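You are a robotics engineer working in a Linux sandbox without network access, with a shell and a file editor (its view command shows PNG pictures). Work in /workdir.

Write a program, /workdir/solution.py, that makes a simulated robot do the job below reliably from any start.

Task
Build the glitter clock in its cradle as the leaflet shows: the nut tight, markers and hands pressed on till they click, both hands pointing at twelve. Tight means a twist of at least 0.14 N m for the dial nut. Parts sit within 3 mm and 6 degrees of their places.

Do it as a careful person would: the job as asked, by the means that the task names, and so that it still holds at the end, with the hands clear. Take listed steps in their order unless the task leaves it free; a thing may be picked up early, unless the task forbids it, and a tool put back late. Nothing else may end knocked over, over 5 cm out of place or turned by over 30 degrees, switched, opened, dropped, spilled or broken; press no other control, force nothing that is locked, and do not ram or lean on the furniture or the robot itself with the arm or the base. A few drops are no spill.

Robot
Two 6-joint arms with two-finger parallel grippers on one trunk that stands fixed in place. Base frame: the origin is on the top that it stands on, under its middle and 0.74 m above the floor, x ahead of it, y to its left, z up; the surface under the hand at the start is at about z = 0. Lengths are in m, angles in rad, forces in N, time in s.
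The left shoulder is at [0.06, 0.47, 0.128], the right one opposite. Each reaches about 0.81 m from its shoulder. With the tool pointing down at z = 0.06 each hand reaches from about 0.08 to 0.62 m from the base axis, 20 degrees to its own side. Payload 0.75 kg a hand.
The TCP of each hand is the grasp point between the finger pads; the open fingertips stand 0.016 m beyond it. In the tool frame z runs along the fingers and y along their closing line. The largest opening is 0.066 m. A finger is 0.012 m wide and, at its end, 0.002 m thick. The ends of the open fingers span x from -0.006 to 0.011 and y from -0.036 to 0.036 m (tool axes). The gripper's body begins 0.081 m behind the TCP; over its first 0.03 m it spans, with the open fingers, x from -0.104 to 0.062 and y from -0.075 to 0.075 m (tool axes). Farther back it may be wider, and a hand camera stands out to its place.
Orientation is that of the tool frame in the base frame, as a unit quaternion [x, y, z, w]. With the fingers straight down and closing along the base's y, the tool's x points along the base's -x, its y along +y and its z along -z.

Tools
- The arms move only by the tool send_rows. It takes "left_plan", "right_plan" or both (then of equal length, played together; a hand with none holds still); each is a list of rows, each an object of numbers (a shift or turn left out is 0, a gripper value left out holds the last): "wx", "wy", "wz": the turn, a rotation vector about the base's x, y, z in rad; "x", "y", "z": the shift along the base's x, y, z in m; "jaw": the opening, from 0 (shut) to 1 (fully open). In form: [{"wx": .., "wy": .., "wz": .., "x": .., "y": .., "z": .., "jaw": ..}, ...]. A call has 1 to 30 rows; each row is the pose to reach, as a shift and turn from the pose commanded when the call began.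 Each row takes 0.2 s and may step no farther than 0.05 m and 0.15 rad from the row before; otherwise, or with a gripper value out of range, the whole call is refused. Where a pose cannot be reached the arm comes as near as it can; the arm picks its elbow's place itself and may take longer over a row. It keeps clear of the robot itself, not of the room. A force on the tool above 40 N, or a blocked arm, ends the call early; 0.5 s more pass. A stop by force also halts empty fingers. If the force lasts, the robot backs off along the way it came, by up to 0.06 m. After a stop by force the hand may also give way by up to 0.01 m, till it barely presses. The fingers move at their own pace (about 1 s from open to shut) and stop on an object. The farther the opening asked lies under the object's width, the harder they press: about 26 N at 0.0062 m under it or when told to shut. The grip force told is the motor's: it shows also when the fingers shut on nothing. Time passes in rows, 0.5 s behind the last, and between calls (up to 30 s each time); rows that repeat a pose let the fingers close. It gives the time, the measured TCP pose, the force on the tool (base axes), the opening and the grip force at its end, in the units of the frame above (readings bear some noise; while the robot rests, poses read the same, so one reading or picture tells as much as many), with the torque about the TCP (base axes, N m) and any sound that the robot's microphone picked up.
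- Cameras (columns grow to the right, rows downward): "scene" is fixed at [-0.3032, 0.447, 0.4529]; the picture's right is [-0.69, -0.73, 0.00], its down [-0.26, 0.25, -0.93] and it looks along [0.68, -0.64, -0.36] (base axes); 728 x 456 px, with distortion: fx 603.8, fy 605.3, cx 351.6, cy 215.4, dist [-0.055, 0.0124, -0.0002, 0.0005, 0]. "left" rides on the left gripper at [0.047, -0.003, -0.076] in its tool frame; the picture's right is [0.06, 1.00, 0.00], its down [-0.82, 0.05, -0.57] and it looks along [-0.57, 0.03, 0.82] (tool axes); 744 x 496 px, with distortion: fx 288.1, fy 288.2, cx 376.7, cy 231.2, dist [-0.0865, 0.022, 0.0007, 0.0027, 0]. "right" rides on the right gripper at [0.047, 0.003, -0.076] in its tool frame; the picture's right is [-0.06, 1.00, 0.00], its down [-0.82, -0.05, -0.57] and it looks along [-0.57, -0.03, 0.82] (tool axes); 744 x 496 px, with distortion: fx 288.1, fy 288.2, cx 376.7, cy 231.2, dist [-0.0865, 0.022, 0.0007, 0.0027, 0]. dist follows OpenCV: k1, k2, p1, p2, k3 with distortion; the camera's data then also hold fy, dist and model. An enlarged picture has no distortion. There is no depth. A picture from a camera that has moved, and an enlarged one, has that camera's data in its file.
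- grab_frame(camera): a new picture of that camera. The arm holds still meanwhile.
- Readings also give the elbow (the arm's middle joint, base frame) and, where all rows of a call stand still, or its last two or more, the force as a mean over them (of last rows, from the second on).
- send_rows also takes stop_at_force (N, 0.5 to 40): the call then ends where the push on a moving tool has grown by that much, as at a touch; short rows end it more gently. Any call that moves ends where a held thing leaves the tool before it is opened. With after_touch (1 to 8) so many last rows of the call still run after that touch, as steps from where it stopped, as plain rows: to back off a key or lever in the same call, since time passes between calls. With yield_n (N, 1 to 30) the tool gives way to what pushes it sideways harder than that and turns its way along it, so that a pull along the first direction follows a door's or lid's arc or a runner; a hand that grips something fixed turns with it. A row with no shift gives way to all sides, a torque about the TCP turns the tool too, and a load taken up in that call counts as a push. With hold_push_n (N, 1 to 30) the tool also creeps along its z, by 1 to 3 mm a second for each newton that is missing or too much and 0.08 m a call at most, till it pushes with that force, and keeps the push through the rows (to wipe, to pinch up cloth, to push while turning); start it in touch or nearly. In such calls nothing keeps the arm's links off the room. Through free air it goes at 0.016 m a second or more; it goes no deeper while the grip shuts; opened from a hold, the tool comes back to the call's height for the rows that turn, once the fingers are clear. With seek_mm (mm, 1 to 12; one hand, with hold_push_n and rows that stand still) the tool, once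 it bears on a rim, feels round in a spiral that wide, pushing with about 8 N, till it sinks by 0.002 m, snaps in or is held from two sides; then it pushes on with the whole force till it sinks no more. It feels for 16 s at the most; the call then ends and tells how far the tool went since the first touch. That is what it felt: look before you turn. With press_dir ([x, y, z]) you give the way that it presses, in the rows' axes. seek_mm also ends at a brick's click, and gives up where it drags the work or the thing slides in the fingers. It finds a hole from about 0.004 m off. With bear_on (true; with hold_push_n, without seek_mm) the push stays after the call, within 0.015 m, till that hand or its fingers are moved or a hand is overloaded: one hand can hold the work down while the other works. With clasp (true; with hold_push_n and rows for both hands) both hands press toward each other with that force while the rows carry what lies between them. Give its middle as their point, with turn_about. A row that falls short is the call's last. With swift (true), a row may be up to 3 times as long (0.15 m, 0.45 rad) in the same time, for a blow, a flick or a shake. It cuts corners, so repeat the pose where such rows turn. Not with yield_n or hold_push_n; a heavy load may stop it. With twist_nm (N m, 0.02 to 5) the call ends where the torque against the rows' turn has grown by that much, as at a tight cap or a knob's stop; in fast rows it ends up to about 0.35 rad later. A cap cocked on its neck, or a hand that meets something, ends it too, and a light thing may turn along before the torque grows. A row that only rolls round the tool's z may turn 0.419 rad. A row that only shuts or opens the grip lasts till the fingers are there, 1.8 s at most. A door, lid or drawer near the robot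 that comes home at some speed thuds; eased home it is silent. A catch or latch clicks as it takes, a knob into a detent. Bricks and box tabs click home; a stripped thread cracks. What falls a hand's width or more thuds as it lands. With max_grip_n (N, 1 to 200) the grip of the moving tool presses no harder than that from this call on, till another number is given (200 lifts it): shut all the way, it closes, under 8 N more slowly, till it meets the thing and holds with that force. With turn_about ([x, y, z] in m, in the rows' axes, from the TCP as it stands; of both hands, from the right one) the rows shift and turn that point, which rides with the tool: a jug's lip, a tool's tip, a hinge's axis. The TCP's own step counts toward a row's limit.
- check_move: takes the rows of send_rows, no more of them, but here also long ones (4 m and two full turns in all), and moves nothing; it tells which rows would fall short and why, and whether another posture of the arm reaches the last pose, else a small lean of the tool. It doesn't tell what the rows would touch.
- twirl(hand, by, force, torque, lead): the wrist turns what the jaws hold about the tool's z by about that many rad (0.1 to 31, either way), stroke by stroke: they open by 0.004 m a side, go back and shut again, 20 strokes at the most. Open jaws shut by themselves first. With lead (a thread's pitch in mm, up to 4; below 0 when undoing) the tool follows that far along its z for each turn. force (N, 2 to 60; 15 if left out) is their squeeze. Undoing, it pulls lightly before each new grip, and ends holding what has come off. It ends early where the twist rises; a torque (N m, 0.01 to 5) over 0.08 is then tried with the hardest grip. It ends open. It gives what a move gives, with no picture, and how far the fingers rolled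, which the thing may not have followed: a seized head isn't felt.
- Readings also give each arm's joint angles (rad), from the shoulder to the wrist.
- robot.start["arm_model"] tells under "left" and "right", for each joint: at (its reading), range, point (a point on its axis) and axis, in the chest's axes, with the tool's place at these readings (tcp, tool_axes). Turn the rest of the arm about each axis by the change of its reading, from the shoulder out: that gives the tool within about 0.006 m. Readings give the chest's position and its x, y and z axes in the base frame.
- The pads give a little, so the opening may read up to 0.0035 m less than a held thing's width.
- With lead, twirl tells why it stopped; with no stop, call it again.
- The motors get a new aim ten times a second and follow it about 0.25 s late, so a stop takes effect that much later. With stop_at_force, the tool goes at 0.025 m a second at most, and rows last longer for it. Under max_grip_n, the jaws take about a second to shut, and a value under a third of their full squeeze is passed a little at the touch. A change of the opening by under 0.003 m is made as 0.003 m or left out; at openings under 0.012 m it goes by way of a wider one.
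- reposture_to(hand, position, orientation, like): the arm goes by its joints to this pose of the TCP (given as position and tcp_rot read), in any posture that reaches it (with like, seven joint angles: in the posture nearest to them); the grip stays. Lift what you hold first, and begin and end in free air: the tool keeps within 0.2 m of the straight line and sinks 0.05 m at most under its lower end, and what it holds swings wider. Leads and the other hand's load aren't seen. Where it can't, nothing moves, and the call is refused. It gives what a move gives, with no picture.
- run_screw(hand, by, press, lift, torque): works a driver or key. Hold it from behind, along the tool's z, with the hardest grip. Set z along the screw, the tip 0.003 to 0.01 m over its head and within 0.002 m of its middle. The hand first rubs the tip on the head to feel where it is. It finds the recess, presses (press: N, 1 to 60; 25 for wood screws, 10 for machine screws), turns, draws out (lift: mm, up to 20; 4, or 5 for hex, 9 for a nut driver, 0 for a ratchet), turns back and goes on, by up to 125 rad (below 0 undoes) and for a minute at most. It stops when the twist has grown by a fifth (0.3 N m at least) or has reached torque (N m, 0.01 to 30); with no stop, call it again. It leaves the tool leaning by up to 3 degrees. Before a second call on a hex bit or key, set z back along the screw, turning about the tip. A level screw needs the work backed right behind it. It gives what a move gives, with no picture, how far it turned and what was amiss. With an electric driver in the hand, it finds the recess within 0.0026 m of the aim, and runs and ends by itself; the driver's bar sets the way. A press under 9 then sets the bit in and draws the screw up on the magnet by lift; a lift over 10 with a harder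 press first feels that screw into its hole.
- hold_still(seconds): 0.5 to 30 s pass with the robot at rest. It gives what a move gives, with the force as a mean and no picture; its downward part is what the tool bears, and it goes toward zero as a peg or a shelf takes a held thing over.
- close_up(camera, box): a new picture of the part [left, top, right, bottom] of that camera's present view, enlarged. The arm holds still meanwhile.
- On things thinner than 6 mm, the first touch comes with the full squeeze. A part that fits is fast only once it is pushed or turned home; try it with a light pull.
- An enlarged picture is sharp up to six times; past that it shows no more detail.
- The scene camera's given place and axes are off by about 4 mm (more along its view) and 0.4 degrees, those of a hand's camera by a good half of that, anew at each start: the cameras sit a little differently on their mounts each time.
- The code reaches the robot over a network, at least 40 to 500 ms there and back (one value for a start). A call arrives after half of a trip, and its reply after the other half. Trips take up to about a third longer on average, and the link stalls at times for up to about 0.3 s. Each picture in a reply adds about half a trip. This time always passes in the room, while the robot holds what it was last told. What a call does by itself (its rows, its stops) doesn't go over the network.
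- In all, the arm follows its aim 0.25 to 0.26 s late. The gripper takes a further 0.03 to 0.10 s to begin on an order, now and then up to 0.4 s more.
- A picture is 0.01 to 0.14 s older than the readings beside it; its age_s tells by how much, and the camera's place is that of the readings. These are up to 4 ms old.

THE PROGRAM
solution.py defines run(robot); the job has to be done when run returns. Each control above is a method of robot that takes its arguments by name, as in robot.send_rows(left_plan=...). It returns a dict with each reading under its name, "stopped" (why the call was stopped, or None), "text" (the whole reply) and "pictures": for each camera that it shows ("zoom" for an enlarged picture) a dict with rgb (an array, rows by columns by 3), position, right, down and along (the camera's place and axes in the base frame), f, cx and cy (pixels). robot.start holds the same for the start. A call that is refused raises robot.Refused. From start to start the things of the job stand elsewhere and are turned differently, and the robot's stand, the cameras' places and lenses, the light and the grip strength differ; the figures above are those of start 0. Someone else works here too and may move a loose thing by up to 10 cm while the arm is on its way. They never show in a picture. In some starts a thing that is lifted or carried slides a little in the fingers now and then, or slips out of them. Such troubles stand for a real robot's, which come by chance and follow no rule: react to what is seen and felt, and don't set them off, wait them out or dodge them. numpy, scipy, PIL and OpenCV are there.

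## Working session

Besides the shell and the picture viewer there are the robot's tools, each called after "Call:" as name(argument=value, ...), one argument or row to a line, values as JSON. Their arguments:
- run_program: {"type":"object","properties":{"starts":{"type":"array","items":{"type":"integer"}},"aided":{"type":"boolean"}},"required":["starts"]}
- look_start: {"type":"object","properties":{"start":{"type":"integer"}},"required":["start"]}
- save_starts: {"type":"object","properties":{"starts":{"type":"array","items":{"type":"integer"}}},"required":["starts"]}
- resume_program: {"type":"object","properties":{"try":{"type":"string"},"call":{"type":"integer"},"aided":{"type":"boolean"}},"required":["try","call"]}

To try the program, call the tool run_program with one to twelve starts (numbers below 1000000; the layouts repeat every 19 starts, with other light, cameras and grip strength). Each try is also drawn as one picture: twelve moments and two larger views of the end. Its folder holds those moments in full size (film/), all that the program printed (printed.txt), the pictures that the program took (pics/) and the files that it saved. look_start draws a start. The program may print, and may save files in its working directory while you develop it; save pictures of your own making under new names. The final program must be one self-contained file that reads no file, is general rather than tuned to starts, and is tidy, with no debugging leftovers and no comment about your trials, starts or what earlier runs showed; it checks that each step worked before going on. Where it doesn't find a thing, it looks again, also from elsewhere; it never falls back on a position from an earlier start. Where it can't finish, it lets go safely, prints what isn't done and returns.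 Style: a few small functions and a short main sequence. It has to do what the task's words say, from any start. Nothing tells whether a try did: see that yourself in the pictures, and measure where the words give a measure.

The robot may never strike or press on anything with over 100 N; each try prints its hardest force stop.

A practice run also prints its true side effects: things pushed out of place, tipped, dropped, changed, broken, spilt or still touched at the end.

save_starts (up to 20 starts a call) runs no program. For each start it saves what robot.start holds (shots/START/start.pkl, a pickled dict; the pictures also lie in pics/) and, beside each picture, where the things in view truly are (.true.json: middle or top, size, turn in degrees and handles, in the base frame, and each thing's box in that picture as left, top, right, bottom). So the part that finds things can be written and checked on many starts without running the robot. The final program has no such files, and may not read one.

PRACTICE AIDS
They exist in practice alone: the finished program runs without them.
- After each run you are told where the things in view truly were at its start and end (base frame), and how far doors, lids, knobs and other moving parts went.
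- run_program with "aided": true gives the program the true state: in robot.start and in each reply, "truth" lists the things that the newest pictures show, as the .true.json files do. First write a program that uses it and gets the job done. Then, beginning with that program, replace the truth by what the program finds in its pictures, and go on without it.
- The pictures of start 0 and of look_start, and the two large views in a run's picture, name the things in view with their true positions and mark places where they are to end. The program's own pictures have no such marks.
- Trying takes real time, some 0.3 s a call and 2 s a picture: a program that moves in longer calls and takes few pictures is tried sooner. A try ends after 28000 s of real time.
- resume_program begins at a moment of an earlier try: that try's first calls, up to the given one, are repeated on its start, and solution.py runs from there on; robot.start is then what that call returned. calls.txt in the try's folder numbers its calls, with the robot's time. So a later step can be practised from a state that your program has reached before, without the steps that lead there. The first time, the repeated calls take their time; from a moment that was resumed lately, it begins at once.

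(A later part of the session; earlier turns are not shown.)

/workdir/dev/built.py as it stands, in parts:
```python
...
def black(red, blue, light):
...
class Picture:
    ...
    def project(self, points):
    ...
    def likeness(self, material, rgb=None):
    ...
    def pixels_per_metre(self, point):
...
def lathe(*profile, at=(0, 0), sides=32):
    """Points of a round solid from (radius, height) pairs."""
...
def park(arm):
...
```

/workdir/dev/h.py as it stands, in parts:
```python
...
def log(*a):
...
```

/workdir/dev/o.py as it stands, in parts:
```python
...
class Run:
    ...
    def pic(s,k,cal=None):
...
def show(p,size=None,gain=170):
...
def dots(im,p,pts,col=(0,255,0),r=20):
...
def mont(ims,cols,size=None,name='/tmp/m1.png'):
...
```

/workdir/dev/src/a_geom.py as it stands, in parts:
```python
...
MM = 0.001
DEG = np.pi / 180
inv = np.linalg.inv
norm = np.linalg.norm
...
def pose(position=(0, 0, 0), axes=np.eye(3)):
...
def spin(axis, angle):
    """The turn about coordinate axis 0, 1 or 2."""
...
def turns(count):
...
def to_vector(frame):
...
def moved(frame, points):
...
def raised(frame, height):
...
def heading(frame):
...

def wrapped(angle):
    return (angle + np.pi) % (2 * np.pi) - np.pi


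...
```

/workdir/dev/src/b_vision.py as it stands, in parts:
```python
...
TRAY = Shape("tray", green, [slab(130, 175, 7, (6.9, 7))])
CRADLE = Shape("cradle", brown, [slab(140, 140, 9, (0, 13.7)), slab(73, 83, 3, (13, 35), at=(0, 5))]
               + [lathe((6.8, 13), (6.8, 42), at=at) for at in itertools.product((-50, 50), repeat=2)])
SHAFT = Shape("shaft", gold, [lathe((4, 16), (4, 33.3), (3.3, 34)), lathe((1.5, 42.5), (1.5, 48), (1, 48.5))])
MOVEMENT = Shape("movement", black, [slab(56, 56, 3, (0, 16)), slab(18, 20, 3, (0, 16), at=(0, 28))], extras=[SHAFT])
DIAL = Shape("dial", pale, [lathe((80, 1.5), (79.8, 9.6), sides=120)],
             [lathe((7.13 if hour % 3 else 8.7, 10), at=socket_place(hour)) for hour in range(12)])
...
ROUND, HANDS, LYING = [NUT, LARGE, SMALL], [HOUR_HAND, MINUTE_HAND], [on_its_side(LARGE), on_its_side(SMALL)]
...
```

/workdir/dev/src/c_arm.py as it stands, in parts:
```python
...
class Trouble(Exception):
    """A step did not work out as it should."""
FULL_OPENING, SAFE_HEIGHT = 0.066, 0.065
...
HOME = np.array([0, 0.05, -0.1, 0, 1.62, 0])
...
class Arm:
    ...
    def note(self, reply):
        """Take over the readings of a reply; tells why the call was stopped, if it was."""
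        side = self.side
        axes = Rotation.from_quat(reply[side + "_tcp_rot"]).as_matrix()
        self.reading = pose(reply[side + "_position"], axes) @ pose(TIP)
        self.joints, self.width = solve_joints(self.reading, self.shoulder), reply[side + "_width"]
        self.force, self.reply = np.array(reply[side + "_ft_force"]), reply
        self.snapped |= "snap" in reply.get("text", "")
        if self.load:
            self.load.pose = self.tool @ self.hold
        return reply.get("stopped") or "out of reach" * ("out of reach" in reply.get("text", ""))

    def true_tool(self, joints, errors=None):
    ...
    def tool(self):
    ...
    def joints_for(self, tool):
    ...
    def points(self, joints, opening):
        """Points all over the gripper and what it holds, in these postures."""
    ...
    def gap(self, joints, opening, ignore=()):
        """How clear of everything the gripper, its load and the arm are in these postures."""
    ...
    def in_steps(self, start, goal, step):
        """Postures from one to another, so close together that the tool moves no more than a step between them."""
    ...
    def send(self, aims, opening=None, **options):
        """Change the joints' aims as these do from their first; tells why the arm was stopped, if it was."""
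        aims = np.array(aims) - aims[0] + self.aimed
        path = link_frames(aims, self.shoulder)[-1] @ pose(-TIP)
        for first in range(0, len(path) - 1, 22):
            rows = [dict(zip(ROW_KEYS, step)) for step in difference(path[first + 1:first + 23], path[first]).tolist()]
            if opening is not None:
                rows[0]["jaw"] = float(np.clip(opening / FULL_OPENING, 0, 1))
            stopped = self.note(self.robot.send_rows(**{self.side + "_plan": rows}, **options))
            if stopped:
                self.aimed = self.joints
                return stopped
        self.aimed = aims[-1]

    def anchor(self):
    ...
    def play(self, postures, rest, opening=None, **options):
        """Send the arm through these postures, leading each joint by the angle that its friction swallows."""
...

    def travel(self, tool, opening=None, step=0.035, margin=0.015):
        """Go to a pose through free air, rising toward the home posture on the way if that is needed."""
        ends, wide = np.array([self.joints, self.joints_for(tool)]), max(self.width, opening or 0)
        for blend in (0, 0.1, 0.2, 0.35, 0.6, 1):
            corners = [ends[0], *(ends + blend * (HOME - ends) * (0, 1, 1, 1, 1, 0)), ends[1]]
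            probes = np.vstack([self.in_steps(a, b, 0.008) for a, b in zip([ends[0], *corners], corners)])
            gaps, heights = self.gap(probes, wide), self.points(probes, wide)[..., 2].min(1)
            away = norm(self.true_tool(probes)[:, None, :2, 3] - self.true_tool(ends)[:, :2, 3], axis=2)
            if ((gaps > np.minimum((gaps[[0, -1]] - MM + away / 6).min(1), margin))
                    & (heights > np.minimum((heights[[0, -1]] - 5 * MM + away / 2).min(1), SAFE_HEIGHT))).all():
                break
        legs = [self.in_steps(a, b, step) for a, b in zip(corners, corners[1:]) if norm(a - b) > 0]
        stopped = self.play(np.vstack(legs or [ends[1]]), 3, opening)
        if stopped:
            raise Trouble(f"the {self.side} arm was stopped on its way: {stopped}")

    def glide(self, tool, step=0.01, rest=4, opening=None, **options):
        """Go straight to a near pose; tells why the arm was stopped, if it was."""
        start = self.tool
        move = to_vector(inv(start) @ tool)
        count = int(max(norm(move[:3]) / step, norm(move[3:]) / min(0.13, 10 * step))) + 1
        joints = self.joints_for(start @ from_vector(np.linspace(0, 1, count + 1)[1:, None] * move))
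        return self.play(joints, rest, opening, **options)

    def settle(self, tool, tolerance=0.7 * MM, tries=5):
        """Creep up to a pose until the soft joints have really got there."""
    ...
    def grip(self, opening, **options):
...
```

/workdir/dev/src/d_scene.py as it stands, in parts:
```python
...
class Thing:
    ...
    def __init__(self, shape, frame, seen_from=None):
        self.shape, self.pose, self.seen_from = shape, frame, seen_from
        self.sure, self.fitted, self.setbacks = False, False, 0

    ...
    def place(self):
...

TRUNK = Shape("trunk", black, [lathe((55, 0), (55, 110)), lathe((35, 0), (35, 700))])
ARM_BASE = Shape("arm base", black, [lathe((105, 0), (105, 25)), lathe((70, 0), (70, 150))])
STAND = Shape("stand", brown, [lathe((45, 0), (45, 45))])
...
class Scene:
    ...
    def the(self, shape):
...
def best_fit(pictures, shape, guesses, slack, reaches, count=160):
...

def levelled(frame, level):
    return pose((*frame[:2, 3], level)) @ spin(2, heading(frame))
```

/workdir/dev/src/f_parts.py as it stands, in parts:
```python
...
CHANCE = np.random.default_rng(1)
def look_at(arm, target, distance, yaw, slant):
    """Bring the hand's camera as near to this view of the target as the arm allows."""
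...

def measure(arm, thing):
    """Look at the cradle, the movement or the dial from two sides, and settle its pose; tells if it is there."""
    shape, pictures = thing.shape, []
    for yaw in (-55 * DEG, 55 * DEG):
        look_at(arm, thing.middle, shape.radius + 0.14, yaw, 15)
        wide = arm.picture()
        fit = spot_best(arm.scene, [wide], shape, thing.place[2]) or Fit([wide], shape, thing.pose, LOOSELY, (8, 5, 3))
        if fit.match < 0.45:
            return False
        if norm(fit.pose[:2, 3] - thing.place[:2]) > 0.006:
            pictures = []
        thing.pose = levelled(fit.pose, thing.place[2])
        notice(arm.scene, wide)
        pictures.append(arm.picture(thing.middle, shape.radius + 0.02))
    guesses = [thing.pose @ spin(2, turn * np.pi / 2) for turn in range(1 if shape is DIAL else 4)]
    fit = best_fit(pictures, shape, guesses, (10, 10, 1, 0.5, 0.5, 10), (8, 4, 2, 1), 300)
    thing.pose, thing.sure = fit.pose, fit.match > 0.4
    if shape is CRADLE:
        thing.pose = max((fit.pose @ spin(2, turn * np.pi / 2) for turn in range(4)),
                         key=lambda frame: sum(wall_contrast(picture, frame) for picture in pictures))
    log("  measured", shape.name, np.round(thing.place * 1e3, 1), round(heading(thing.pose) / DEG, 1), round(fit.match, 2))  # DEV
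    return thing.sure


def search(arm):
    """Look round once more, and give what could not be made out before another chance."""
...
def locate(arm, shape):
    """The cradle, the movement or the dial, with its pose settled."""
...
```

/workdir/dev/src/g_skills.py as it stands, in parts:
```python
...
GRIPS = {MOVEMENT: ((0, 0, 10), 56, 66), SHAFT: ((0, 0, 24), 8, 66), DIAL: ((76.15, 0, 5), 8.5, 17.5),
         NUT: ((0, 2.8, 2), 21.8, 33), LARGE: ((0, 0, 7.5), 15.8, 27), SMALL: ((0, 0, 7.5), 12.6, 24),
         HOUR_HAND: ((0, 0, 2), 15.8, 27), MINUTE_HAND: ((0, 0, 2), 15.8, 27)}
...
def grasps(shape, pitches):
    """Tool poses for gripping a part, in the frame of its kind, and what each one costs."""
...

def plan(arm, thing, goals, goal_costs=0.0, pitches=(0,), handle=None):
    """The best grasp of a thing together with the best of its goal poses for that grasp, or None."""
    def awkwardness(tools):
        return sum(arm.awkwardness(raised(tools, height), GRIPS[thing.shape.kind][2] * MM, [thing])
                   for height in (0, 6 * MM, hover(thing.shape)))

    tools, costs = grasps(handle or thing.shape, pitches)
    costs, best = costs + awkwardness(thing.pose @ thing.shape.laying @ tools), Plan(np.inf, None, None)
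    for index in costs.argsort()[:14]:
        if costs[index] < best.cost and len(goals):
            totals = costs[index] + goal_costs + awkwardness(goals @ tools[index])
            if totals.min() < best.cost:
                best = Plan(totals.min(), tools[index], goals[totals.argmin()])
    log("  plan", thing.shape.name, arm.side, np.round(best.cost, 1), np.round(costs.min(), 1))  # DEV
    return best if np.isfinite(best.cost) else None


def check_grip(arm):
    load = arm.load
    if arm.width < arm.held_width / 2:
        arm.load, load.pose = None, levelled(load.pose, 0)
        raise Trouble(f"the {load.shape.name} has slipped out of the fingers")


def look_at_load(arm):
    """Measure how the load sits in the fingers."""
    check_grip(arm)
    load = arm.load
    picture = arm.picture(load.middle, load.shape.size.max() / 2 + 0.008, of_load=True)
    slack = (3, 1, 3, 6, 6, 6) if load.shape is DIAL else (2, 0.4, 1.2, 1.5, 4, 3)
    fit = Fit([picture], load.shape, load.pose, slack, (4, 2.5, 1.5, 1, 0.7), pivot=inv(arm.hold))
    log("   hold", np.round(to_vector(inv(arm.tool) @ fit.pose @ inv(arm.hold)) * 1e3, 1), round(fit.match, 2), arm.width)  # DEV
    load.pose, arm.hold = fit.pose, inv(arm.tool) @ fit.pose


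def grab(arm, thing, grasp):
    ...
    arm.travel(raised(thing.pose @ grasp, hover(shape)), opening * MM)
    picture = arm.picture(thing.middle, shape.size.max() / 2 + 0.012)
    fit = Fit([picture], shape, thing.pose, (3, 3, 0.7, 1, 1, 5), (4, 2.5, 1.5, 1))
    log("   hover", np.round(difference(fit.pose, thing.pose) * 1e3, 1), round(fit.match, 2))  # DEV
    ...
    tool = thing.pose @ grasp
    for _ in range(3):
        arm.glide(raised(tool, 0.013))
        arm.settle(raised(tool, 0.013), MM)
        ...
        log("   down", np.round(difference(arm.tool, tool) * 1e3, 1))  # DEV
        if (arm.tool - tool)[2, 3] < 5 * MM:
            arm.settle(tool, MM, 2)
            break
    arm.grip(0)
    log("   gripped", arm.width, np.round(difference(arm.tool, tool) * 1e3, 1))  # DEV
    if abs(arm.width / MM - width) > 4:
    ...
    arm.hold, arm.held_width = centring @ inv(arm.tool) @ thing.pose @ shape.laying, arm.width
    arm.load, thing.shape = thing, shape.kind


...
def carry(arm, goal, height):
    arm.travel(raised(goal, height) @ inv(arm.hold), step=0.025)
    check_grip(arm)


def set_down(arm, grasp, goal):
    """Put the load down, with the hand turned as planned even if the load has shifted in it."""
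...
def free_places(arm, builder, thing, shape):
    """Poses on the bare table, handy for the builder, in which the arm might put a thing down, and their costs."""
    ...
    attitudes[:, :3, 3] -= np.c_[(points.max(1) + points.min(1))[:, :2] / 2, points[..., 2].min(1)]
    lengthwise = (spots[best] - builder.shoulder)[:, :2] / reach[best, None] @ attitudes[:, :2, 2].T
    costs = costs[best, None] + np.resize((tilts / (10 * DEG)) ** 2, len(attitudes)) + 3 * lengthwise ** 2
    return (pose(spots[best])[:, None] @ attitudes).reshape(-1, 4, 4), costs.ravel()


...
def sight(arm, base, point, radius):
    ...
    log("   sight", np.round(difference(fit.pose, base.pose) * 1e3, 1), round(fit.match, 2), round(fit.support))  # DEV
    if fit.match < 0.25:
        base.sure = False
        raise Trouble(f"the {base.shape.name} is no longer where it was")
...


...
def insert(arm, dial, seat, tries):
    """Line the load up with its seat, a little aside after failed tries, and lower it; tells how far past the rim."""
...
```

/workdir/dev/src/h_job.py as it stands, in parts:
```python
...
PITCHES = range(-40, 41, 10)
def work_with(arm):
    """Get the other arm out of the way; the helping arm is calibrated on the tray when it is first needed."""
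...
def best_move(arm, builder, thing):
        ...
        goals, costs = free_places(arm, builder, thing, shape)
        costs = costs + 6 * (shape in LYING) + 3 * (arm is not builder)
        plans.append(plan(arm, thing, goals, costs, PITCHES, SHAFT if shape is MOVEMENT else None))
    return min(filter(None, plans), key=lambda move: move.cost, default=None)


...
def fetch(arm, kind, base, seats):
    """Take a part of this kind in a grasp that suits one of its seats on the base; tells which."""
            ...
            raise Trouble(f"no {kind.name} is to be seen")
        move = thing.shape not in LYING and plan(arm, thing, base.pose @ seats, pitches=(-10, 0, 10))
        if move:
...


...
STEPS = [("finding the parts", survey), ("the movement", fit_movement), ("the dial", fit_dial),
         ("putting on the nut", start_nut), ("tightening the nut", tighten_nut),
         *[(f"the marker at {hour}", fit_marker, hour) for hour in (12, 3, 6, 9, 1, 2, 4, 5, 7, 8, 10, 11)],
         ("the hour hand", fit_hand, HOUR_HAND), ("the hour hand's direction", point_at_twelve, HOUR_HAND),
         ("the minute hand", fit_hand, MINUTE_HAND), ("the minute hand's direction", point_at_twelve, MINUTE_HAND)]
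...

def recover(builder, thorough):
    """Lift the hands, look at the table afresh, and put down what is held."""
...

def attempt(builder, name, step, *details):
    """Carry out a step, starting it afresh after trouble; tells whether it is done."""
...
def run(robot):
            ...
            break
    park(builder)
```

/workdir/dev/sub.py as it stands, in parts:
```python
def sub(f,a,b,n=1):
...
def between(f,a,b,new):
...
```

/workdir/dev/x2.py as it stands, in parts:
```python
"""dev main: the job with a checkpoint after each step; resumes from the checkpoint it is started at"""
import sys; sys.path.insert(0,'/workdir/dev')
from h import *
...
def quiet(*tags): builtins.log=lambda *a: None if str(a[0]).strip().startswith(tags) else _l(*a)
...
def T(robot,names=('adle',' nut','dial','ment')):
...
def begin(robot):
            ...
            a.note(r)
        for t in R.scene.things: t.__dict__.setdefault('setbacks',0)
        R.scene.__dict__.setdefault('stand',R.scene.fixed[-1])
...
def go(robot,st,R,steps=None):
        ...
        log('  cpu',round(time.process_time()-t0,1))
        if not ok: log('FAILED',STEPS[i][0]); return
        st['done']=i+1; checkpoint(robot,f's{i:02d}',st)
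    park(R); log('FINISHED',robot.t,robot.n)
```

View /tmp/m1.png

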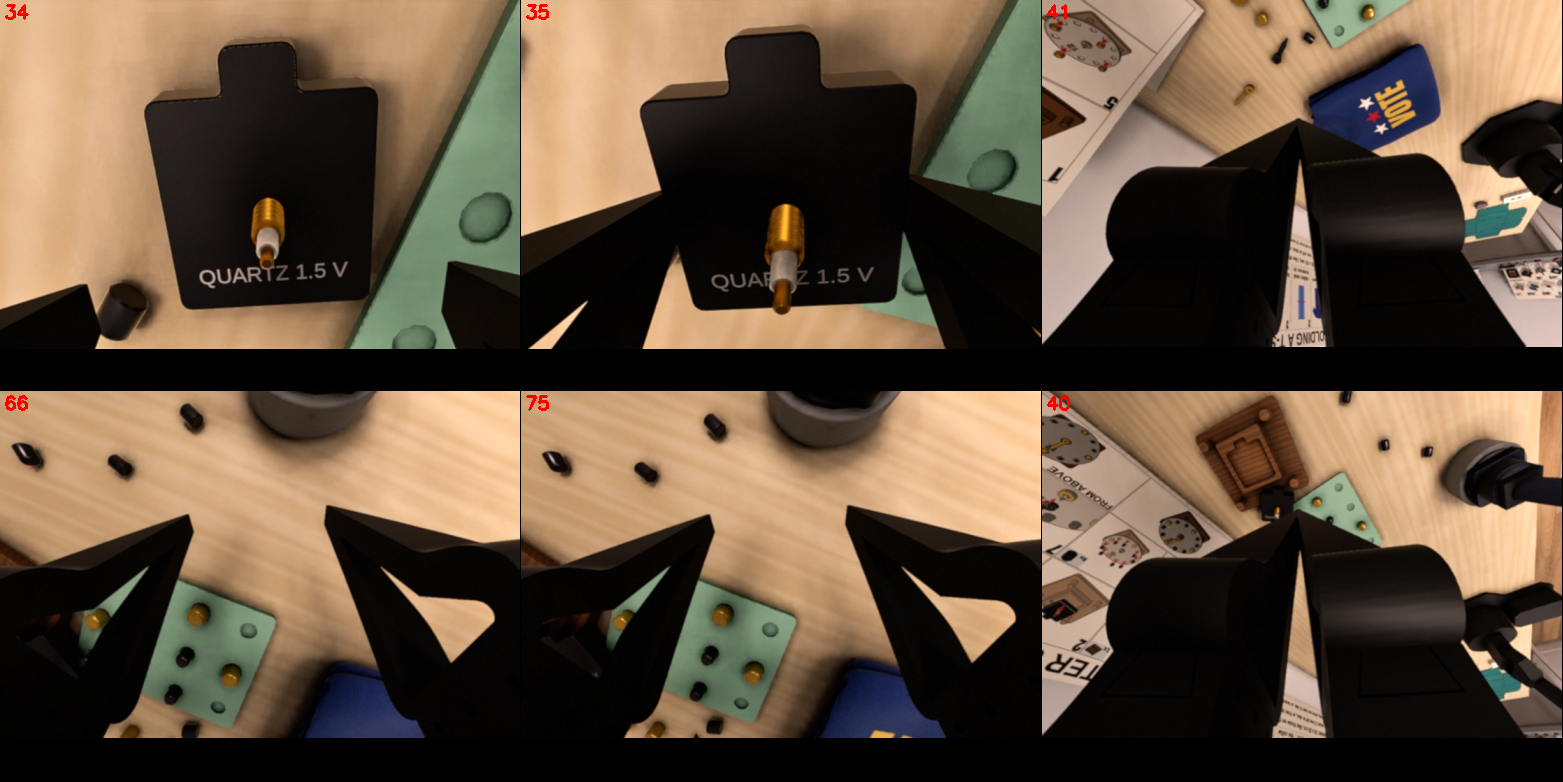

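```bash
cd /workdir/dev; cp -r src src_051; cat sub.py; cat > /tmp/e1.py <<'E'
import sys; sys.path.insert(0,'/workdir/dev')
from sub import *
sub('d_scene.py','''

def levelled(frame, level):
    return pose((*frame[:2, 3], level)) @ spin(2, heading(frame))
''','')
sub('a_geom.py','''def wrapped(angle):''','''def levelled(frame, level):
    return pose((*frame[:2, 3], level)) @ spin(2, heading(frame))


def wrapped(angle):''')
sub('c_arm.py','''        if self.load:
            self.load.pose = self.tool @ self.hold
        return reply.get("stopped") or "out of reach" * ("out of reach" in reply.get("text", ""))
''','''        stopped = reply.get("stopped") or "out of reach" * ("out of reach" in reply.get("text", ""))
        if stopped:
            self.aimed = self.joints
        if self.load:
            self.follow_load()
        return stopped

    def follow_load(self):
        load = self.load
        load.pose = self.tool @ self.hold
        if self.width < 0.7 * self.held_width:
            self.load, load.pose, load.fallen = None, levelled(load.pose, 0), True
            raise Trouble(f"the {load.shape.name} has slipped out of the fingers")
''')
sub('c_arm.py','''            stopped = self.note(self.robot.send_rows(**{self.side + "_plan": rows}, **options))
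            if stopped:
                self.aimed = self.joints
                return stopped
        self.aimed = aims[-1]
''','''            self.aimed = aims[first + len(rows)]
            stopped = self.note(self.robot.send_rows(**{self.side + "_plan": rows}, **options))
            if stopped:
                return stopped
''')
between('c_arm.py','    def travel(','    def glide(','''    def route(self, tool, opening, margin):
        """Postures that lead to a pose through free air, rising toward the home posture as far as is needed."""
        ends, routes = np.array([self.joints, self.joints_for(tool)]), []
        for blend in (0, 0.1, 0.2, 0.35, 0.6, 1):
            corners = [ends[0], *(ends + blend * (HOME - ends) * (0, 1, 1, 1, 1, 0)), ends[1]]
            probes = np.vstack([self.in_steps(a, b, 0.008) for a, b in zip([ends[0], *corners], corners)])
            gaps, heights = self.gap(probes, opening), self.points(probes, opening)[..., 2].min(1)
            away = norm(self.true_tool(probes)[:, None, :2, 3] - self.true_tool(ends)[:, :2, 3], axis=2)
            lack = max((np.minimum((gaps[[0, -1]] - MM + away / 6).min(1), margin) - gaps).max(),
                       (np.minimum((heights[[0, -1]] - 5 * MM + away / 2).min(1), SAFE_HEIGHT) - heights).max())
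            routes.append((lack, corners))
            if lack < 0:
                break
        lack, corners = min(routes, key=lambda route: route[0])
        lack > 0 and log("  CRAMPED", round(lack * 1e3, 1), [round(route[0] * 1e3) for route in routes])  # DEV
        if lack > margin + 0.01:
            raise Trouble(f"the {self.side} arm has no free way")
        return corners

    def travel(self, tool, opening=None, step=0.035, margin=0.015):
        corners = self.route(tool, max(self.width, opening or 0), margin)
        legs = [self.in_steps(a, b, step) for a, b in zip(corners, corners[1:]) if norm(a - b) > 0]
        stopped = self.play(np.vstack(legs or corners[-1:]), 3, opening)
        if stopped:
            raise Trouble(f"the {self.side} arm was stopped on its way: {stopped}")

''')
sub('d_scene.py','''self.sure, self.fitted, self.setbacks = False, False, 0''','''self.sure, self.fitted, self.fallen, self.setbacks = False, False, False, 0''')
sub('d_scene.py','''[lathe((55, 0), (55, 110)), lathe((35, 0), (35, 700))]''','''[lathe((75, 0), (75, 110)), lathe((55, 0), (55, 700))]''')
between('g_skills.py','def check_grip','def look_at_load','')
sub('g_skills.py','''    check_grip(arm)
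    load = arm.load
''','''    load = arm.load
''')
sub('g_skills.py','''step=0.025)
    check_grip(arm)
''','''step=0.025)
''')
sub('g_skills.py','''        if (arm.tool - tool)[2, 3] < 5 * MM:
            arm.settle(tool, MM, 2)
            break
''','''        if (arm.tool - tool)[2, 3] < 5 * MM:
            arm.settle(tool, 1.4 * MM, 2)
        if norm((arm.tool - tool)[:3, 3]) < 3.8 * MM:
            break
''')
sub('g_skills.py','''    for _ in range(3):
        arm.glide(raised(tool, 0.013))''','''    for _ in range(4):
        arm.glide(raised(tool, 0.013))''')
sub('g_skills.py','''    arm.load, thing.shape = thing, shape.kind
''','''    arm.load, thing.shape, thing.fallen = thing, shape.kind, False
''')
sub('g_skills.py','''def plan(arm, thing, goals, goal_costs=0.0, pitches=(0,), handle=None):
    """The best grasp of a thing together with the best of its goal poses for that grasp, or None."""
''','''def plan(arm, thing, goals, goal_costs=0.0, pitches=(0,), handle=None, base=None):
    """The best grasp of a thing together with the best of its goal poses for that grasp, or None.

    If the goals are on a base, the hand's camera should not face away from that.
    """
''')
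sub('g_skills.py','''            totals = costs[index] + goal_costs + awkwardness(goals @ tools[index])
''','''            totals = costs[index] + goal_costs + awkwardness(goals @ tools[index])
            if base:
                behind = moved(inv(goals @ tools[index]), base.place[None] * (1, 1, 0) + (0, 0, goals[0, 2, 3]))[:, 0, 0]
                totals += (np.maximum(behind, 0) / 0.04) ** 2 + 0.2 * CHANCE.random(len(goals))
''')
sub('h_job.py','''plan(arm, thing, base.pose @ seats, pitches=(-10, 0, 10))''','''not thing.fallen and plan(arm, thing, base.pose @ seats, 0, (-10, 0, 10), base=base)''')
sub('g_skills.py','''    if fit.match < 0.25:
        base.sure''','''    if fit.match < 0.17:
        base.sure''')
sub('g_skills.py','''    lengthwise = (spots[best] - builder.shoulder)[:, :2] / reach[best, None] @ attitudes[:, :2, 2].T
    costs = costs[best, None] + np.resize((tilts / (10 * DEG)) ** 2, len(attitudes)) + 3 * lengthwise ** 2
    return (pose(spots[best])[:, None] @ attitudes).reshape(-1, 4, 4), costs.ravel()
''','''    goals = (pose(spots[best])[:, None] @ attitudes).reshape(-1, 4, 4)
    costs = (costs[best, None] + np.resize((tilts / (10 * DEG)) ** 2, len(attitudes))).ravel()
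    if shape in LYING and best:
        tools, grasp_costs = grasps(shape, [0])
        handiest = tools[grasp_costs.argsort()[:2]]
        costs += 6 + np.min([builder.awkwardness(goals @ tool, 0.027, [thing], ample=0.015) for tool in handiest], 0, initial=8)
    return goals, costs
''')
sub('h_job.py','''        costs = costs + 6 * (shape in LYING) + 3 * (arm is not builder)
        plans.append(plan(arm, thing, goals, costs, PITCHES,''','''        plans.append(plan(arm, thing, goals, costs + 3 * (arm is not builder), PITCHES,''')
between('h_job.py','def recover(','def attempt(','''def lift(arm):
    if arm.tool[2, 3] < 0.12:
        lifted = pose(np.outer((0.04, 0.03, 0.02, 0.01, 0), (0, 0, 1))) @ arm.tool
        arm.glide(lifted[arm.gap(arm.joints_for(lifted), arm.width).argmax()], step=0.006)


def put_aside(arm, builder):
    """Put the load on a free place in whatever attitude its grasp allows; the dial goes back on its stand."""
    thing = arm.load
    places = [free_places(arm, builder, thing, shape) for shape in (thing.shape, *LYING) if shape.kind is thing.shape]
    goals, costs = map(np.concatenate, zip(*places))
    if thing.shape is DIAL:
        goals, costs = raised(arm.scene.stand.pose, STAND.height) @ turns(12), 0
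    costs = costs + sum(arm.awkwardness(raised(goals, height) @ inv(arm.hold), GRIPS[thing.shape][2] * MM)
                        for height in (3 * MM, 0.025))
    if not np.isfinite(costs).any():
        raise Trouble(f"there is no place to put the {thing.shape.name} down")
    set_down(arm, inv(arm.hold), goals[costs.argmin()])


def recover(builder, thorough):
    """Lift the hands, look at the table afresh, and put down what is held."""
    lift(builder)
    lift(builder.partner)
    if builder.scene.the(TRAY) is None:
        return
    arm = builder.partner if builder.partner.load else builder
    work_with(arm)
    search(arm)
    if arm.load:
        put_aside(arm, builder)
    elif thorough:
        work_with(builder.partner)
        search(builder.partner)
    work_with(builder)


def withdraw(builder):
    for arm in (builder.partner, builder):
        if arm.load:
            lift(arm)
            put_aside(arm, builder)
        park(arm)


''')
sub('h_job.py','''            break
    park(builder)''','''            break
    attempt(builder, "clearing the hands", withdraw)''')
sub('f_parts.py','''def measure(arm, thing):
    """Look at the cradle, the movement or the dial from two sides, and settle its pose; tells if it is there."""
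    shape, pictures = thing.shape, []
''','''def trace(arm, movement):
    """Find a fallen movement, which may lie aslant or on top of something, by its gold shaft amid black."""
    spots = movement.place * (1, 1, 0) + MM * np.moveaxis(np.mgrid[-100:101:2, -100:101:2, 16:70:2], 0, -1).reshape(101, -1, 3)
    pictures, votes = [], 0
    for yaw in (-75 * DEG, 0, 75 * DEG):
        look_at(arm, movement.middle, 0.24, yaw, 25)
        picture = arm.picture(movement.middle, 0.11)
        pixels, scale = picture.project(spots), picture.pixels_per_metre(movement.middle)
        layer = (cv2.GaussianBlur(picture.likeness(gold), (0, 0), 2 * MM * scale)
                 * cv2.GaussianBlur(picture.likeness(black) * picture.clear, (0, 0), 12 * MM * scale))
        votes = votes + np.log(0.02 + cv2.remap(layer, pixels.astype(np.float32), None, cv2.INTER_LINEAR))
        pictures.append(picture)
    middle = pose(spots.reshape(-1, 3)[votes.argmax()])
    leans = [pose(), *(turns(6) @ spin(0, 25 * DEG))]
    shaft = best_fit(pictures, SHAFT, middle @ leans @ pose((0, 0, -0.025)), (5, 5, 5, 20, 20, 1), (5, 3, 2, 1), 80)
    fit = best_fit(pictures, MOVEMENT, shaft.pose @ turns(16), (3, 3, 3, 5, 5, 15), (8, 5, 3, 2, 1))
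    movement.pose, movement.sure = fit.pose, fit.match > 0.3
    log("  traced", np.round(middle[:3, 3] * 1e3), round(shaft.match, 2), to_vector(fit.pose) * 1e3, round(fit.match, 2))  # DEV
    return movement.sure


def measure(arm, thing):
    """Look at the cradle, the movement or the dial from two sides, and settle its pose; tells if it is there."""
    shape, pictures = thing.shape, []
    if shape is MOVEMENT and thing.fallen:
        return trace(arm, thing)
''')
E
python3 /tmp/e1.py; sed -i "s/for t in R.scene.things: t.__dict__.setdefault('setbacks',0)/for t in R.scene.things: t.__dict__.setdefault('setbacks',0); t.__dict__.setdefault('fallen',False)/; s/park(R); log('FINISHED'/attempt(R,'clear',withdraw); log('FINISHED'/; s/if not ok: log('FAILED',STEPS\[i\]\[0\]); return/if not ok: log('FAILED',STEPS[i][0]); attempt(R,'clear',withdraw); return/" x2.py; python3 -c "import x2"; grep -n "check_grip" src/*.py
```

```text
def sub(f,a,b,n=1):
    f='/workdir/dev/src/'+f; s=open(f).read(); assert s.count(a)==n,(f,a,s.count(a)); open(f,'w').write(s.replace(a,b))
def between(f,a,b,new):
    f='/workdir/dev/src/'+f; s=open(f).read(); i=s.index(a); j=s.index(b,i+1) if b else len(s); open(f,'w').write(s[:i]+new+s[j:])
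```

```bash
cd /workdir/dev; cat > /tmp/e2.py <<'E'
import sys; sys.path.insert(0,'/workdir/dev')
from sub import *
sub('g_skills.py','''base.place[None] * (1, 1, 0) + (0, 0, goals[0, 2, 3]))[:, 0, 0]''','''base.place[None])[:, 0, 0]''')
sub('c_arm.py','''load.pose, load.fallen = None, levelled(load.pose, 0), True''','''load.pose, load.askew = None, levelled(load.pose, 0), load.shape is MOVEMENT''')
sub('d_scene.py','self.fallen','self.askew'); sub('g_skills.py','thing.fallen','thing.askew'); sub('h_job.py','thing.fallen','thing.askew')
sub('f_parts.py','if shape is MOVEMENT and thing.fallen:','if thing.askew:')
E
python3 /tmp/e2.py; sed -i "s/'fallen'/'askew'/" x2.py; cat > /workdir/solution.py <<'E'
import sys; sys.path.insert(0,'/workdir/dev')
from x2 import *
cv2.setNumThreads(1); LIMIT[:]=900,900; quiet('settle')
def run(robot):
    robot,st,R,L=begin(robot); attempt(R,*STEPS[0]); sc=R.scene
    g=np.random.default_rng(int(os.getcwd().split('start')[-1])); m=sc.the(MOVEMENT)
    for i in range(6):
        def drop(arm):
            locate(R,CRADLE)
            base=sc.the(TRAY if i==3 else CRADLE); a=g.uniform(0,6.28); d=g.uniform(0.04,0.1)
            seats=pose([(d*np.cos(a),d*np.sin(a),0.07)])@turns(8)@spin(2,g.uniform(0,1))
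            seat=fetch(R,MOVEMENT,base,seats); carry(R,base.pose@seat,0)
            R.load=None; R.grip(0.066); m.pose=levelled(pose((*g.normal(0,0.015,2),0))@m.pose,0); m.askew=True; m.sure=False
            R.glide(raised(R.tool,0.03))
            ok=measure(R,m); T(robot,('ment',)); log('   tilt',np.arccos(m.pose[2,2])/DEG,'yaw',heading(m.pose)/DEG,'mid',m.pose@np.r_[0,0.005,0.024,1]*1e3,'base',base.place*1e3,d)
        if not attempt(R,'drop',drop): break
E
```

```text
(no output)
```

Call:
run_program(
  starts=[1,2,3,4],
  aided=true,
)

```text
start 1: the program ran to its end; ended at 674 s after 331 calls; force stops 0; side effects: none; picture: runs/052_start1/film.png
truly, at the start (base frame, m): clock cradle middle [0.411, -0.211, 0.021], turned -12.0 degrees; clock movement middle [0.146, -0.276, 0.024], turned 57.0 degrees; glitter clock dial middle [0.349, -0.424, 0.05], turned -95.0 degrees; dial nut middle [0.481, -0.083, 0.005], turned 160.0 degrees; small hour marker middle [0.172, 0.055, 0.007], turned -145.0 degrees; small hour marker middle [0.308, 0.034, 0.012], turned -90.0 degrees; large hour marker middle [0.308, 0.079, 0.012], turned -90.0 degrees; small hour marker middle [0.353, 0.034, 0.012], turned -90.0 degrees; small hour marker middle [0.124, -0.111, 0.007], turned 24.0 degrees; large hour marker middle [0.273, -0.123, 0.008], turned -121.0 degrees; small hour marker middle [0.237, -0.162, 0.007], turned -11.0 degrees; small hour marker middle [0.299, -0.043, 0.013], turned 29.0 degrees; large hour marker middle [0.353, -0.011, 0.012], turned -90.0 degrees; small hour marker middle [0.4, 0.065, 0.007], turned 91.0 degrees; small hour marker middle [0.406, -0.09, 0.007], turned 102.0 degrees; large hour marker middle [0.263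, 0.034, 0.012], turned -90.0 degrees
truly, at the end (base frame, m): clock cradle middle [0.411, -0.211, 0.021], turned -12.0 degrees; clock movement middle [0.404, -0.312, 0.031], turned 161.0 degrees; glitter clock dial middle [0.349, -0.425, 0.05], turned -95.0 degrees; dial nut middle [0.481, -0.083, 0.005], turned 160.0 degrees; small hour marker middle [0.172, 0.055, 0.007], turned -145.0 degrees; small hour marker middle [0.308, 0.034, 0.012], turned -90.0 degrees; large hour marker middle [0.308, 0.079, 0.012], turned -90.0 degrees; small hour marker middle [0.353, 0.034, 0.012], turned -90.0 degrees; small hour marker middle [0.124, -0.111, 0.007], turned 24.0 degrees; large hour marker middle [0.27, -0.122, 0.008], turned -122.0 degrees; small hour marker middle [0.237, -0.162, 0.007], turned -11.0 degrees; small hour marker middle [0.299, -0.043, 0.013], turned 29.0 degrees; large hour marker middle [0.353, -0.011, 0.012], turned -90.0 degrees; small hour marker middle [0.4, 0.065, 0.007], turned 91.0 degrees; small hour marker middle [0.406, -0.09, 0.007], turned 102.0 degrees; large hour marker middle [0.263, 0.034, 0.012], turned -90.0 degrees
Trouble with drop: the movement cannot be made out
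Trouble with drop: the movement cannot be made out
Trouble with drop: the movement cannot be made out
Trouble with drop: the movement cannot be made out
Trouble with drop: the movement cannot be made out
Trouble with drop: the movement cannot be made out

start 2: the program ran to its end; ended at 691 s after 340 calls; force stops 0; side effects: none; picture: runs/052_start2/film.png
truly, at the start (base frame, m): clock cradle middle [0.303, -0.224, 0.021], turned 167.0 degrees; clock movement middle [0.104, -0.326, 0.024], turned 115.0 degrees; glitter clock dial middle [0.257, -0.463, 0.05], turned -79.0 degrees; dial nut middle [0.39, -0.088, 0.005], turned -15.0 degrees; small hour marker middle [0.061, -0.077, 0.007], turned -115.0 degrees; small hour marker middle [0.258, -0.016, 0.012], turned -90.0 degrees; large hour marker middle [0.258, 0.029, 0.012], turned -90.0 degrees; small hour marker middle [0.303, -0.016, 0.012], turned -90.0 degrees; small hour marker middle [0.117, -0.125, 0.007], turned -106.0 degrees; large hour marker middle [0.258, -0.106, 0.012], turned -90.0 degrees; small hour marker middle [0.138, -0.215, 0.007], turned 48.0 degrees; small hour marker middle [0.258, -0.061, 0.012], turned -90.0 degrees; large hour marker middle [0.384, -0.049, 0.008], turned 153.0 degrees; small hour marker middle [0.345, 0.011, 0.007], turned -67.0 degrees; small hour marker middle [0.303, -0.106, 0.012], turned -90.0 degrees; large hour marker middle [0.213, -0.016, 0.012], turned -90.0 degrees
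truly, at the end (base frame, m): clock cradle middle [0.303, -0.224, 0.021], turned 167.0 degrees; clock movement middle [0.407, -0.228, 0.031], turned 167.0 degrees; glitter clock dial middle [0.257, -0.463, 0.05], turned -79.0 degrees; dial nut middle [0.39, -0.088, 0.005], turned -15.0 degrees; small hour marker middle [0.061, -0.077, 0.007], turned -115.0 degrees; small hour marker middle [0.258, -0.016, 0.012], turned -90.0 degrees; large hour marker middle [0.258, 0.029, 0.012], turned -90.0 degrees; small hour marker middle [0.303, -0.016, 0.012], turned -90.0 degrees; small hour marker middle [0.117, -0.125, 0.007], turned -106.0 degrees; large hour marker middle [0.258, -0.106, 0.012], turned -90.0 degrees; small hour marker middle [0.138, -0.215, 0.007], turned 48.0 degrees; small hour marker middle [0.258, -0.061, 0.012], turned -90.0 degrees; large hour marker middle [0.384, -0.049, 0.008], turned 153.0 degrees; small hour marker middle [0.345, 0.011, 0.007], turned -67.0 degrees; small hour marker middle [0.3, -0.06, 0.012], turned -135.0 degrees; large hour marker middle [0.213, -0.016, 0.012], turned -90.0 degrees
Trouble with drop: the movement cannot be made out
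Trouble with drop: the movement cannot be made out
Trouble with drop: the movement cannot be made out
Trouble with drop: the movement cannot be made out
Trouble with drop: the movement cannot be made out
Trouble with drop: the movement cannot be made out

start 3: the program ran to its end; ended at 461 s after 248 calls; force stops 0; side effects: none; picture: runs/052_start3/film.png
truly, at the start (base frame, m): clock cradle middle [0.318, -0.244, 0.021], turned -90.0 degrees; clock movement middle [0.063, -0.315, 0.024], turned -67.0 degrees; glitter clock dial middle [0.263, -0.446, 0.05], turned -98.0 degrees; dial nut middle [0.447, -0.2, 0.005], turned -179.0 degrees; small hour marker middle [0.181, 0.022, 0.007], turned 83.0 degrees; small hour marker middle [0.257, -0.01, 0.012], turned -91.0 degrees; large hour marker middle [0.258, 0.035, 0.012], turned -91.0 degrees; small hour marker middle [0.341, -0.019, 0.007], turned 115.0 degrees; small hour marker middle [0.212, -0.054, 0.012], turned -91.0 degrees; large hour marker middle [0.168, -0.192, 0.008], turned 9.0 degrees; small hour marker middle [0.153, -0.231, 0.007], turned 65.0 degrees; small hour marker middle [0.257, -0.055, 0.012], turned -91.0 degrees; large hour marker middle [0.302, -0.055, 0.012], turned -91.0 degrees; small hour marker middle [0.303, 0.035, 0.012], turned -91.0 degrees; small hour marker middle [0.343, -0.148, 0.007], turned -113.0 degrees; large hour marker middle [0.212, -0.009, 0.012], turned -91.0 degrees
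truly, at the end (base frame, m): clock cradle middle [0.318, -0.244, 0.021], turned -90.0 degrees; clock movement middle [0.31, -0.337, 0.032], turned 169.0 degrees; glitter clock dial middle [0.263, -0.446, 0.05], turned -98.0 degrees; dial nut middle [0.447, -0.2, 0.005], turned -179.0 degrees; small hour marker middle [0.181, 0.022, 0.007], turned 83.0 degrees; small hour marker middle [0.257, -0.01, 0.012], turned -91.0 degrees; large hour marker middle [0.258, 0.035, 0.012], turned -91.0 degrees; small hour marker middle [0.341, -0.019, 0.007], turned 115.0 degrees; small hour marker middle [0.212, -0.054, 0.012], turned -91.0 degrees; large hour marker middle [0.168, -0.192, 0.008], turned 9.0 degrees; small hour marker middle [0.153, -0.231, 0.007], turned 65.0 degrees; small hour marker middle [0.257, -0.055, 0.012], turned -91.0 degrees; large hour marker middle [0.302, -0.055, 0.012], turned -91.0 degrees; small hour marker middle [0.303, 0.035, 0.012], turned -91.0 degrees; small hour marker middle [0.343, -0.148, 0.007], turned -113.0 degrees; large hour marker middle [0.212, -0.009, 0.012], turned -91.0 degrees
Trouble with drop: the movement cannot be made out
Trouble with drop: the movement cannot be made out
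Trouble with drop: the movement cannot be made out
Trouble with drop: the movement cannot be made out
Trouble with drop: the movement cannot be made out
Trouble with drop: the movement cannot be made out

start 4: the program ran to its end; ended at 394 s after 225 calls; force stops 0; side effects: none; picture: runs/052_start4/film.png
truly, at the start (base frame, m): clock cradle middle [0.379, -0.234, 0.021], turned -104.0 degrees; clock movement middle [0.198, -0.255, 0.024], turned -63.0 degrees; glitter clock dial middle [0.42, -0.422, 0.05], turned -85.0 degrees; dial nut middle [0.456, -0.083, 0.005], turned -92.0 degrees; small hour marker middle [0.088, 0.029, 0.007], turned 68.0 degrees; small hour marker middle [0.308, 0.034, 0.012], turned -90.0 degrees; large hour marker middle [0.308, 0.079, 0.012], turned -90.0 degrees; small hour marker middle [0.476, -0.042, 0.007], turned -105.0 degrees; small hour marker middle [0.263, -0.011, 0.012], turned -90.0 degrees; large hour marker middle [0.308, -0.056, 0.012], turned -90.0 degrees; small hour marker middle [0.164, -0.171, 0.007], turned -105.0 degrees; small hour marker middle [0.308, -0.011, 0.012], turned -90.0 degrees; large hour marker middle [0.416, -0.109, 0.008], turned -4.0 degrees; small hour marker middle [0.353, 0.079, 0.012], turned -90.0 degrees; small hour marker middle [0.38, -0.122, 0.007], turned -173.0 degrees; large hour marker middle [0.12, -0.035, 0.008], turned -131.0 degrees
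truly, at the end (base frame, m): clock cradle middle [0.379, -0.234, 0.021], turned -104.0 degrees; clock movement middle [0.28, -0.457, 0.016], turned -179.0 degrees; glitter clock dial middle [0.42, -0.422, 0.05], turned -85.0 degrees; dial nut middle [0.456, -0.083, 0.005], turned -92.0 degrees; small hour marker middle [0.088, 0.029, 0.007], turned 68.0 degrees; small hour marker middle [0.308, 0.034, 0.012], turned -90.0 degrees; large hour marker middle [0.308, 0.079, 0.012], turned -90.0 degrees; small hour marker middle [0.476, -0.042, 0.007], turned -105.0 degrees; small hour marker middle [0.263, -0.011, 0.012], turned -90.0 degrees; large hour marker middle [0.308, -0.056, 0.012], turned -90.0 degrees; small hour marker middle [0.164, -0.171, 0.007], turned -105.0 degrees; small hour marker middle [0.308, -0.011, 0.012], turned -90.0 degrees; large hour marker middle [0.416, -0.109, 0.008], turned -4.0 degrees; small hour marker middle [0.353, 0.079, 0.012], turned -90.0 degrees; small hour marker middle [0.38, -0.122, 0.007], turned -173.0 degrees; large hour marker middle [0.12, -0.035, 0.008], turned -131.0 degrees
Trouble with drop: the movement cannot be made out
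Trouble with drop: the movement cannot be made out
Trouble with drop: the movement cannot be made out
Trouble with drop: the movement cannot be made out
Trouble with drop: the movement cannot be made out
Trouble with drop: the movement cannot be made out
```

```bash
cd /workdir; for s in 1 2 3 4; do echo == $s; awk '/^  pic/{p=$2; next} /traced/{printf "p%s ",p} {print}' runs/052_start$s/log.txt | grep -E "traced|TRUTH|tilt|CRAMP|TROUBLE|force" | grep -v "cannot be made" | cut -c1-170 | head -24; done
```

```text
== 1
p31   traced [286.0 -192.0  20.0] 0.16 [285.8 -190.9   0.5  -1.3   1.0 906.8] 0.56
      TRUTH [('vement', [0.295, -0.194, 0.024], 51.0, 0)]
   tilt 0.09152918499964735 yaw 51.95520875774989 mid [281.9 -187.7  24.5 1000.0] base [398.3 -203.4   0.8] 0.09702782177955613
  CRAMPED 2.6 [3, 4, 4, 6, 8, 8]
  CRAMPED 0.1 [17, 0, 0, 1, 1, 1]
p43   traced [301.0 -148.0  20.0] 0.16 [294.0 -144.0  -3.9 -67.2 396.5 -1552.5] 0.13
      TRUTH [('vement', [0.314, -0.16, 0.024], 172.0, 0)]
   tilt 20.762808845512637 yaw -91.81964329763417 mid [305.8 -148.8  17.1 1000.0] base [398.3 -203.4   0.8] 0.08966215562922651
p46   traced [302.0 -148.0  20.0] 0.15 [301.3 -148.6   0.6   5.4   7.6 3008.8] 0.45
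p58   traced [397.0 -299.0  26.0] 0.11 [398.2 -289.1   3.9 312.6 427.4 -1798.9] 0.09
      TRUTH [('vement', [0.404, -0.312, 0.031], 161.0, 14)]
   tilt 26.313695109928577 yaw -106.9333521239208 mid [403.2 -300.9  24.8 1000.0] base [398.3 -203.4   0.8] 0.07228859879315669
p61   traced [394.0 -299.0  26.0] 0.15 [393.0 -289.2   4.4 204.2 366.6 -1836.5] 0.11
p72   traced [395.0 -299.0  26.0] 0.14 [403.6 -304.1   2.2 -368.2 -91.6 1733.6] 0.09
p101   traced [396.0 -298.0  26.0] 0.14 [398.7 -296.7   1.3 -193.7 -11.7 2753.1] 0.16
p112   traced [395.0 -299.0  26.0] 0.13 [403.3 -304.5   2.1 -386.2 -52.2 1747.5] 0.09
p123   traced [395.0 -298.0  26.0] 0.12 [404.6 -304.6   2.6 -442.4 -83.4 1756.5] 0.08
p141   traced [395.0 -299.0  28.0] 0.11 [405.3 -304.9   5.6 -416.8 -20.4 1495.4] 0.07
== 2
p38   traced [278.0 -344.0  18.0] 0.11 [279.8 -332.7  -4.1 440.5 -425.2 1908.1] 0.13
      TRUTH [('vement', [0.271, -0.339, 0.024], 95.0, 0)]
   tilt 29.831614560137254 yaw 113.74773514609458 mid [277.7 -346.1  16.3 1000.0] base [307.3 -232.1   0.4] 0.0579094686048474
p41   traced [278.0 -347.0  20.0] 0.13 [278.5 -346.7   0.3   8.3  -3.6 1639.8] 0.55
p53   traced [360.0 -100.0  28.0] 0.28 [358.6 -89.8   5.0 216.3 -380.8 2274.1] 0.12
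      TRUTH [('vement', [0.348, -0.093, 0.032], 120.0, 2)]
   tilt 19.950517400316457 yaw 133.6287425534076 mid [355.6 -101.1  26.5 1000.0] base [307.3 -232.1   0.4] 0.05127406440199621
p56   traced [359.0 -100.0  28.0] 0.18 [359.9 -100.3   8.0 -17.0 -23.7 2071.7] 0.47
p68   traced [411.0 -234.0  26.0] 0.1 [402.5 -231.4   3.4 791.1 -137.7 2786.5] 0.1
      TRUTH [('vement', [0.407, -0.228, 0.031], 167.0, 15)]
   tilt 31.91164335085648 yaw 166.07119976755675 mid [413.3 -240.0  23.6 1000.0] base [307.3 -232.1   0.4] 0.04900373579832017
p71   traced [410.0 -233.0  26.0] 0.08 [402.2 -238.1   2.1 -420.5 157.8 -1691.9] 0.08
p82   traced [410.0 -234.0  26.0] 0.07 [399.9 -240.2   2.7 -588.2   7.4 -2224.1] 0.07
p107   traced [412.0 -234.0  26.0] 0.07 [403.6 -228.6   3.1 -221.3 531.9 -1645.3] 0.12
p118   traced [412.0 -235.0  26.0] 0.07 [403.0 -237.2   1.2 546.0 381.0 2847.6] 0.08
p129   traced [411.0 -233.0  26.0] 0.08 [401.4 -227.1   2.8 558.3 207.2 1418.9] 0.12
p143   traced [411.0 -233.0  24.0] 0.09 [402.8 -227.5   2.0 -204.4 575.8 -1659.5] 0.13
== 3
p38   traced [305.0 -328.0  28.0] 0.11 [308.8 -319.1   7.8  93.1 -642.5 3021.8] 0.06
      TRUTH [('vement', [0.31, -0.337, 0.032], 169.0, 16)]
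   tilt 24.243719239794068 yaw 177.8626187775854 mid [309.6 -333.5  27.7 1000.0] base [311.8 -241.3   0.5] 0.05420863039576598
p41   traced [307.0 -329.0  28.0] 0.09 [306.4 -316.8   3.2 291.6 -548.0 2321.7] 0.06
p52   traced [306.0 -329.0  28.0] 0.07 [313.7 -322.7   5.6 -66.1 -434.3 1145.0] 0.06
p77   traced [306.0 -329.0  28.0] 0.08 [313.9 -323.3   6.5 -488.7 -321.8 2815.2] 0.07
p88   traced [306.0 -327.0  26.0] 0.08 [306.2 -316.3   2.9 296.2 -564.5 2303.1] 0.06
p99   traced [306.0 -328.0  26.0] 0.08 [306.4 -317.7   2.9 291.2 -505.4 2337.1] 0.07
p113   traced [306.0 -328.0  26.0] 0.09 [306.1 -317.1   3.9 297.5 -557.1 2341.7] 0.06
== 4
p31   traced [437.0 -288.0  20.0] 0.02 [437.5 -298.5  -1.7 -359.8 -355.9 -1910.7] 0.04
      TRUTH [('vement', [0.28, -0.457, 0.016], -179.0, 129)]
   tilt 24.690775436241534 yaw -112.47709437395774 mid [444.1 -290.4  20.5 1000.0] base [378.4 -230.7   0.4] 0.0706796531688617
p34   traced [446.0 -288.0  36.0] 0.01 [436.5 -293.2  13.8 -207.7 367.3 123.4] 0.03
p45   traced [444.0 -277.0  20.0] 0.03 [443.4 -266.7  -2.9 422.0 -118.1  72.8] 0.03
p70   traced [543.0 -193.0  26.0] 0.51 [546.4 -181.9   3.2 195.7 444.5 -1389.5] 0.11
p81   traced [562.0 -190.0  46.0] 0.19 [550.8 -192.1  19.5 271.0 400.5 1500.0] 0.12
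p92   traced [561.0 -190.0  46.0] 0.24 [549.0 -191.8  18.0 632.4 185.8 2781.5] 0.13
p106   traced [561.0 -190.0  46.0] 0.25 [568.8 -185.4  27.9 386.6 -202.8 -1323.8] 0.14
```

```bash
cd /workdir/dev; cat > /tmp/t1.py <<'E'
import sys; sys.path.insert(0,'/workdir/dev')
from o import *
import re
np.set_printoptions(linewidth=200,formatter={'float':lambda v:f'{v:5.1f}'})
CASES=[]
for s in (1,2,3):
    r=Run(f'052_start{s}'); p=0; n=0
    for l in open(r.dir+'/log.txt'):
        if l.startswith('  pic'): p=int(l.split()[1])
        if 'traced' in l and n<(6 if s<3 else 3): n+=1; CASES.append((s,p,np.array(re.findall(r'-?[\d.]+',l)[:3],float)*MM,[r.pic(k) for k in (p-2,p-1,p)]))
if __name__=='__main__':
    ims=[]
    for s,p,mid,pics in CASES:
        if (s,p) in((1,58),(2,68),(3,38)): ims+=[dots(show(q),q,mid) for q in pics]
    mont(ims,3,(520,400))
E
python3 /tmp/t1.py
```

```text
(no output)
```

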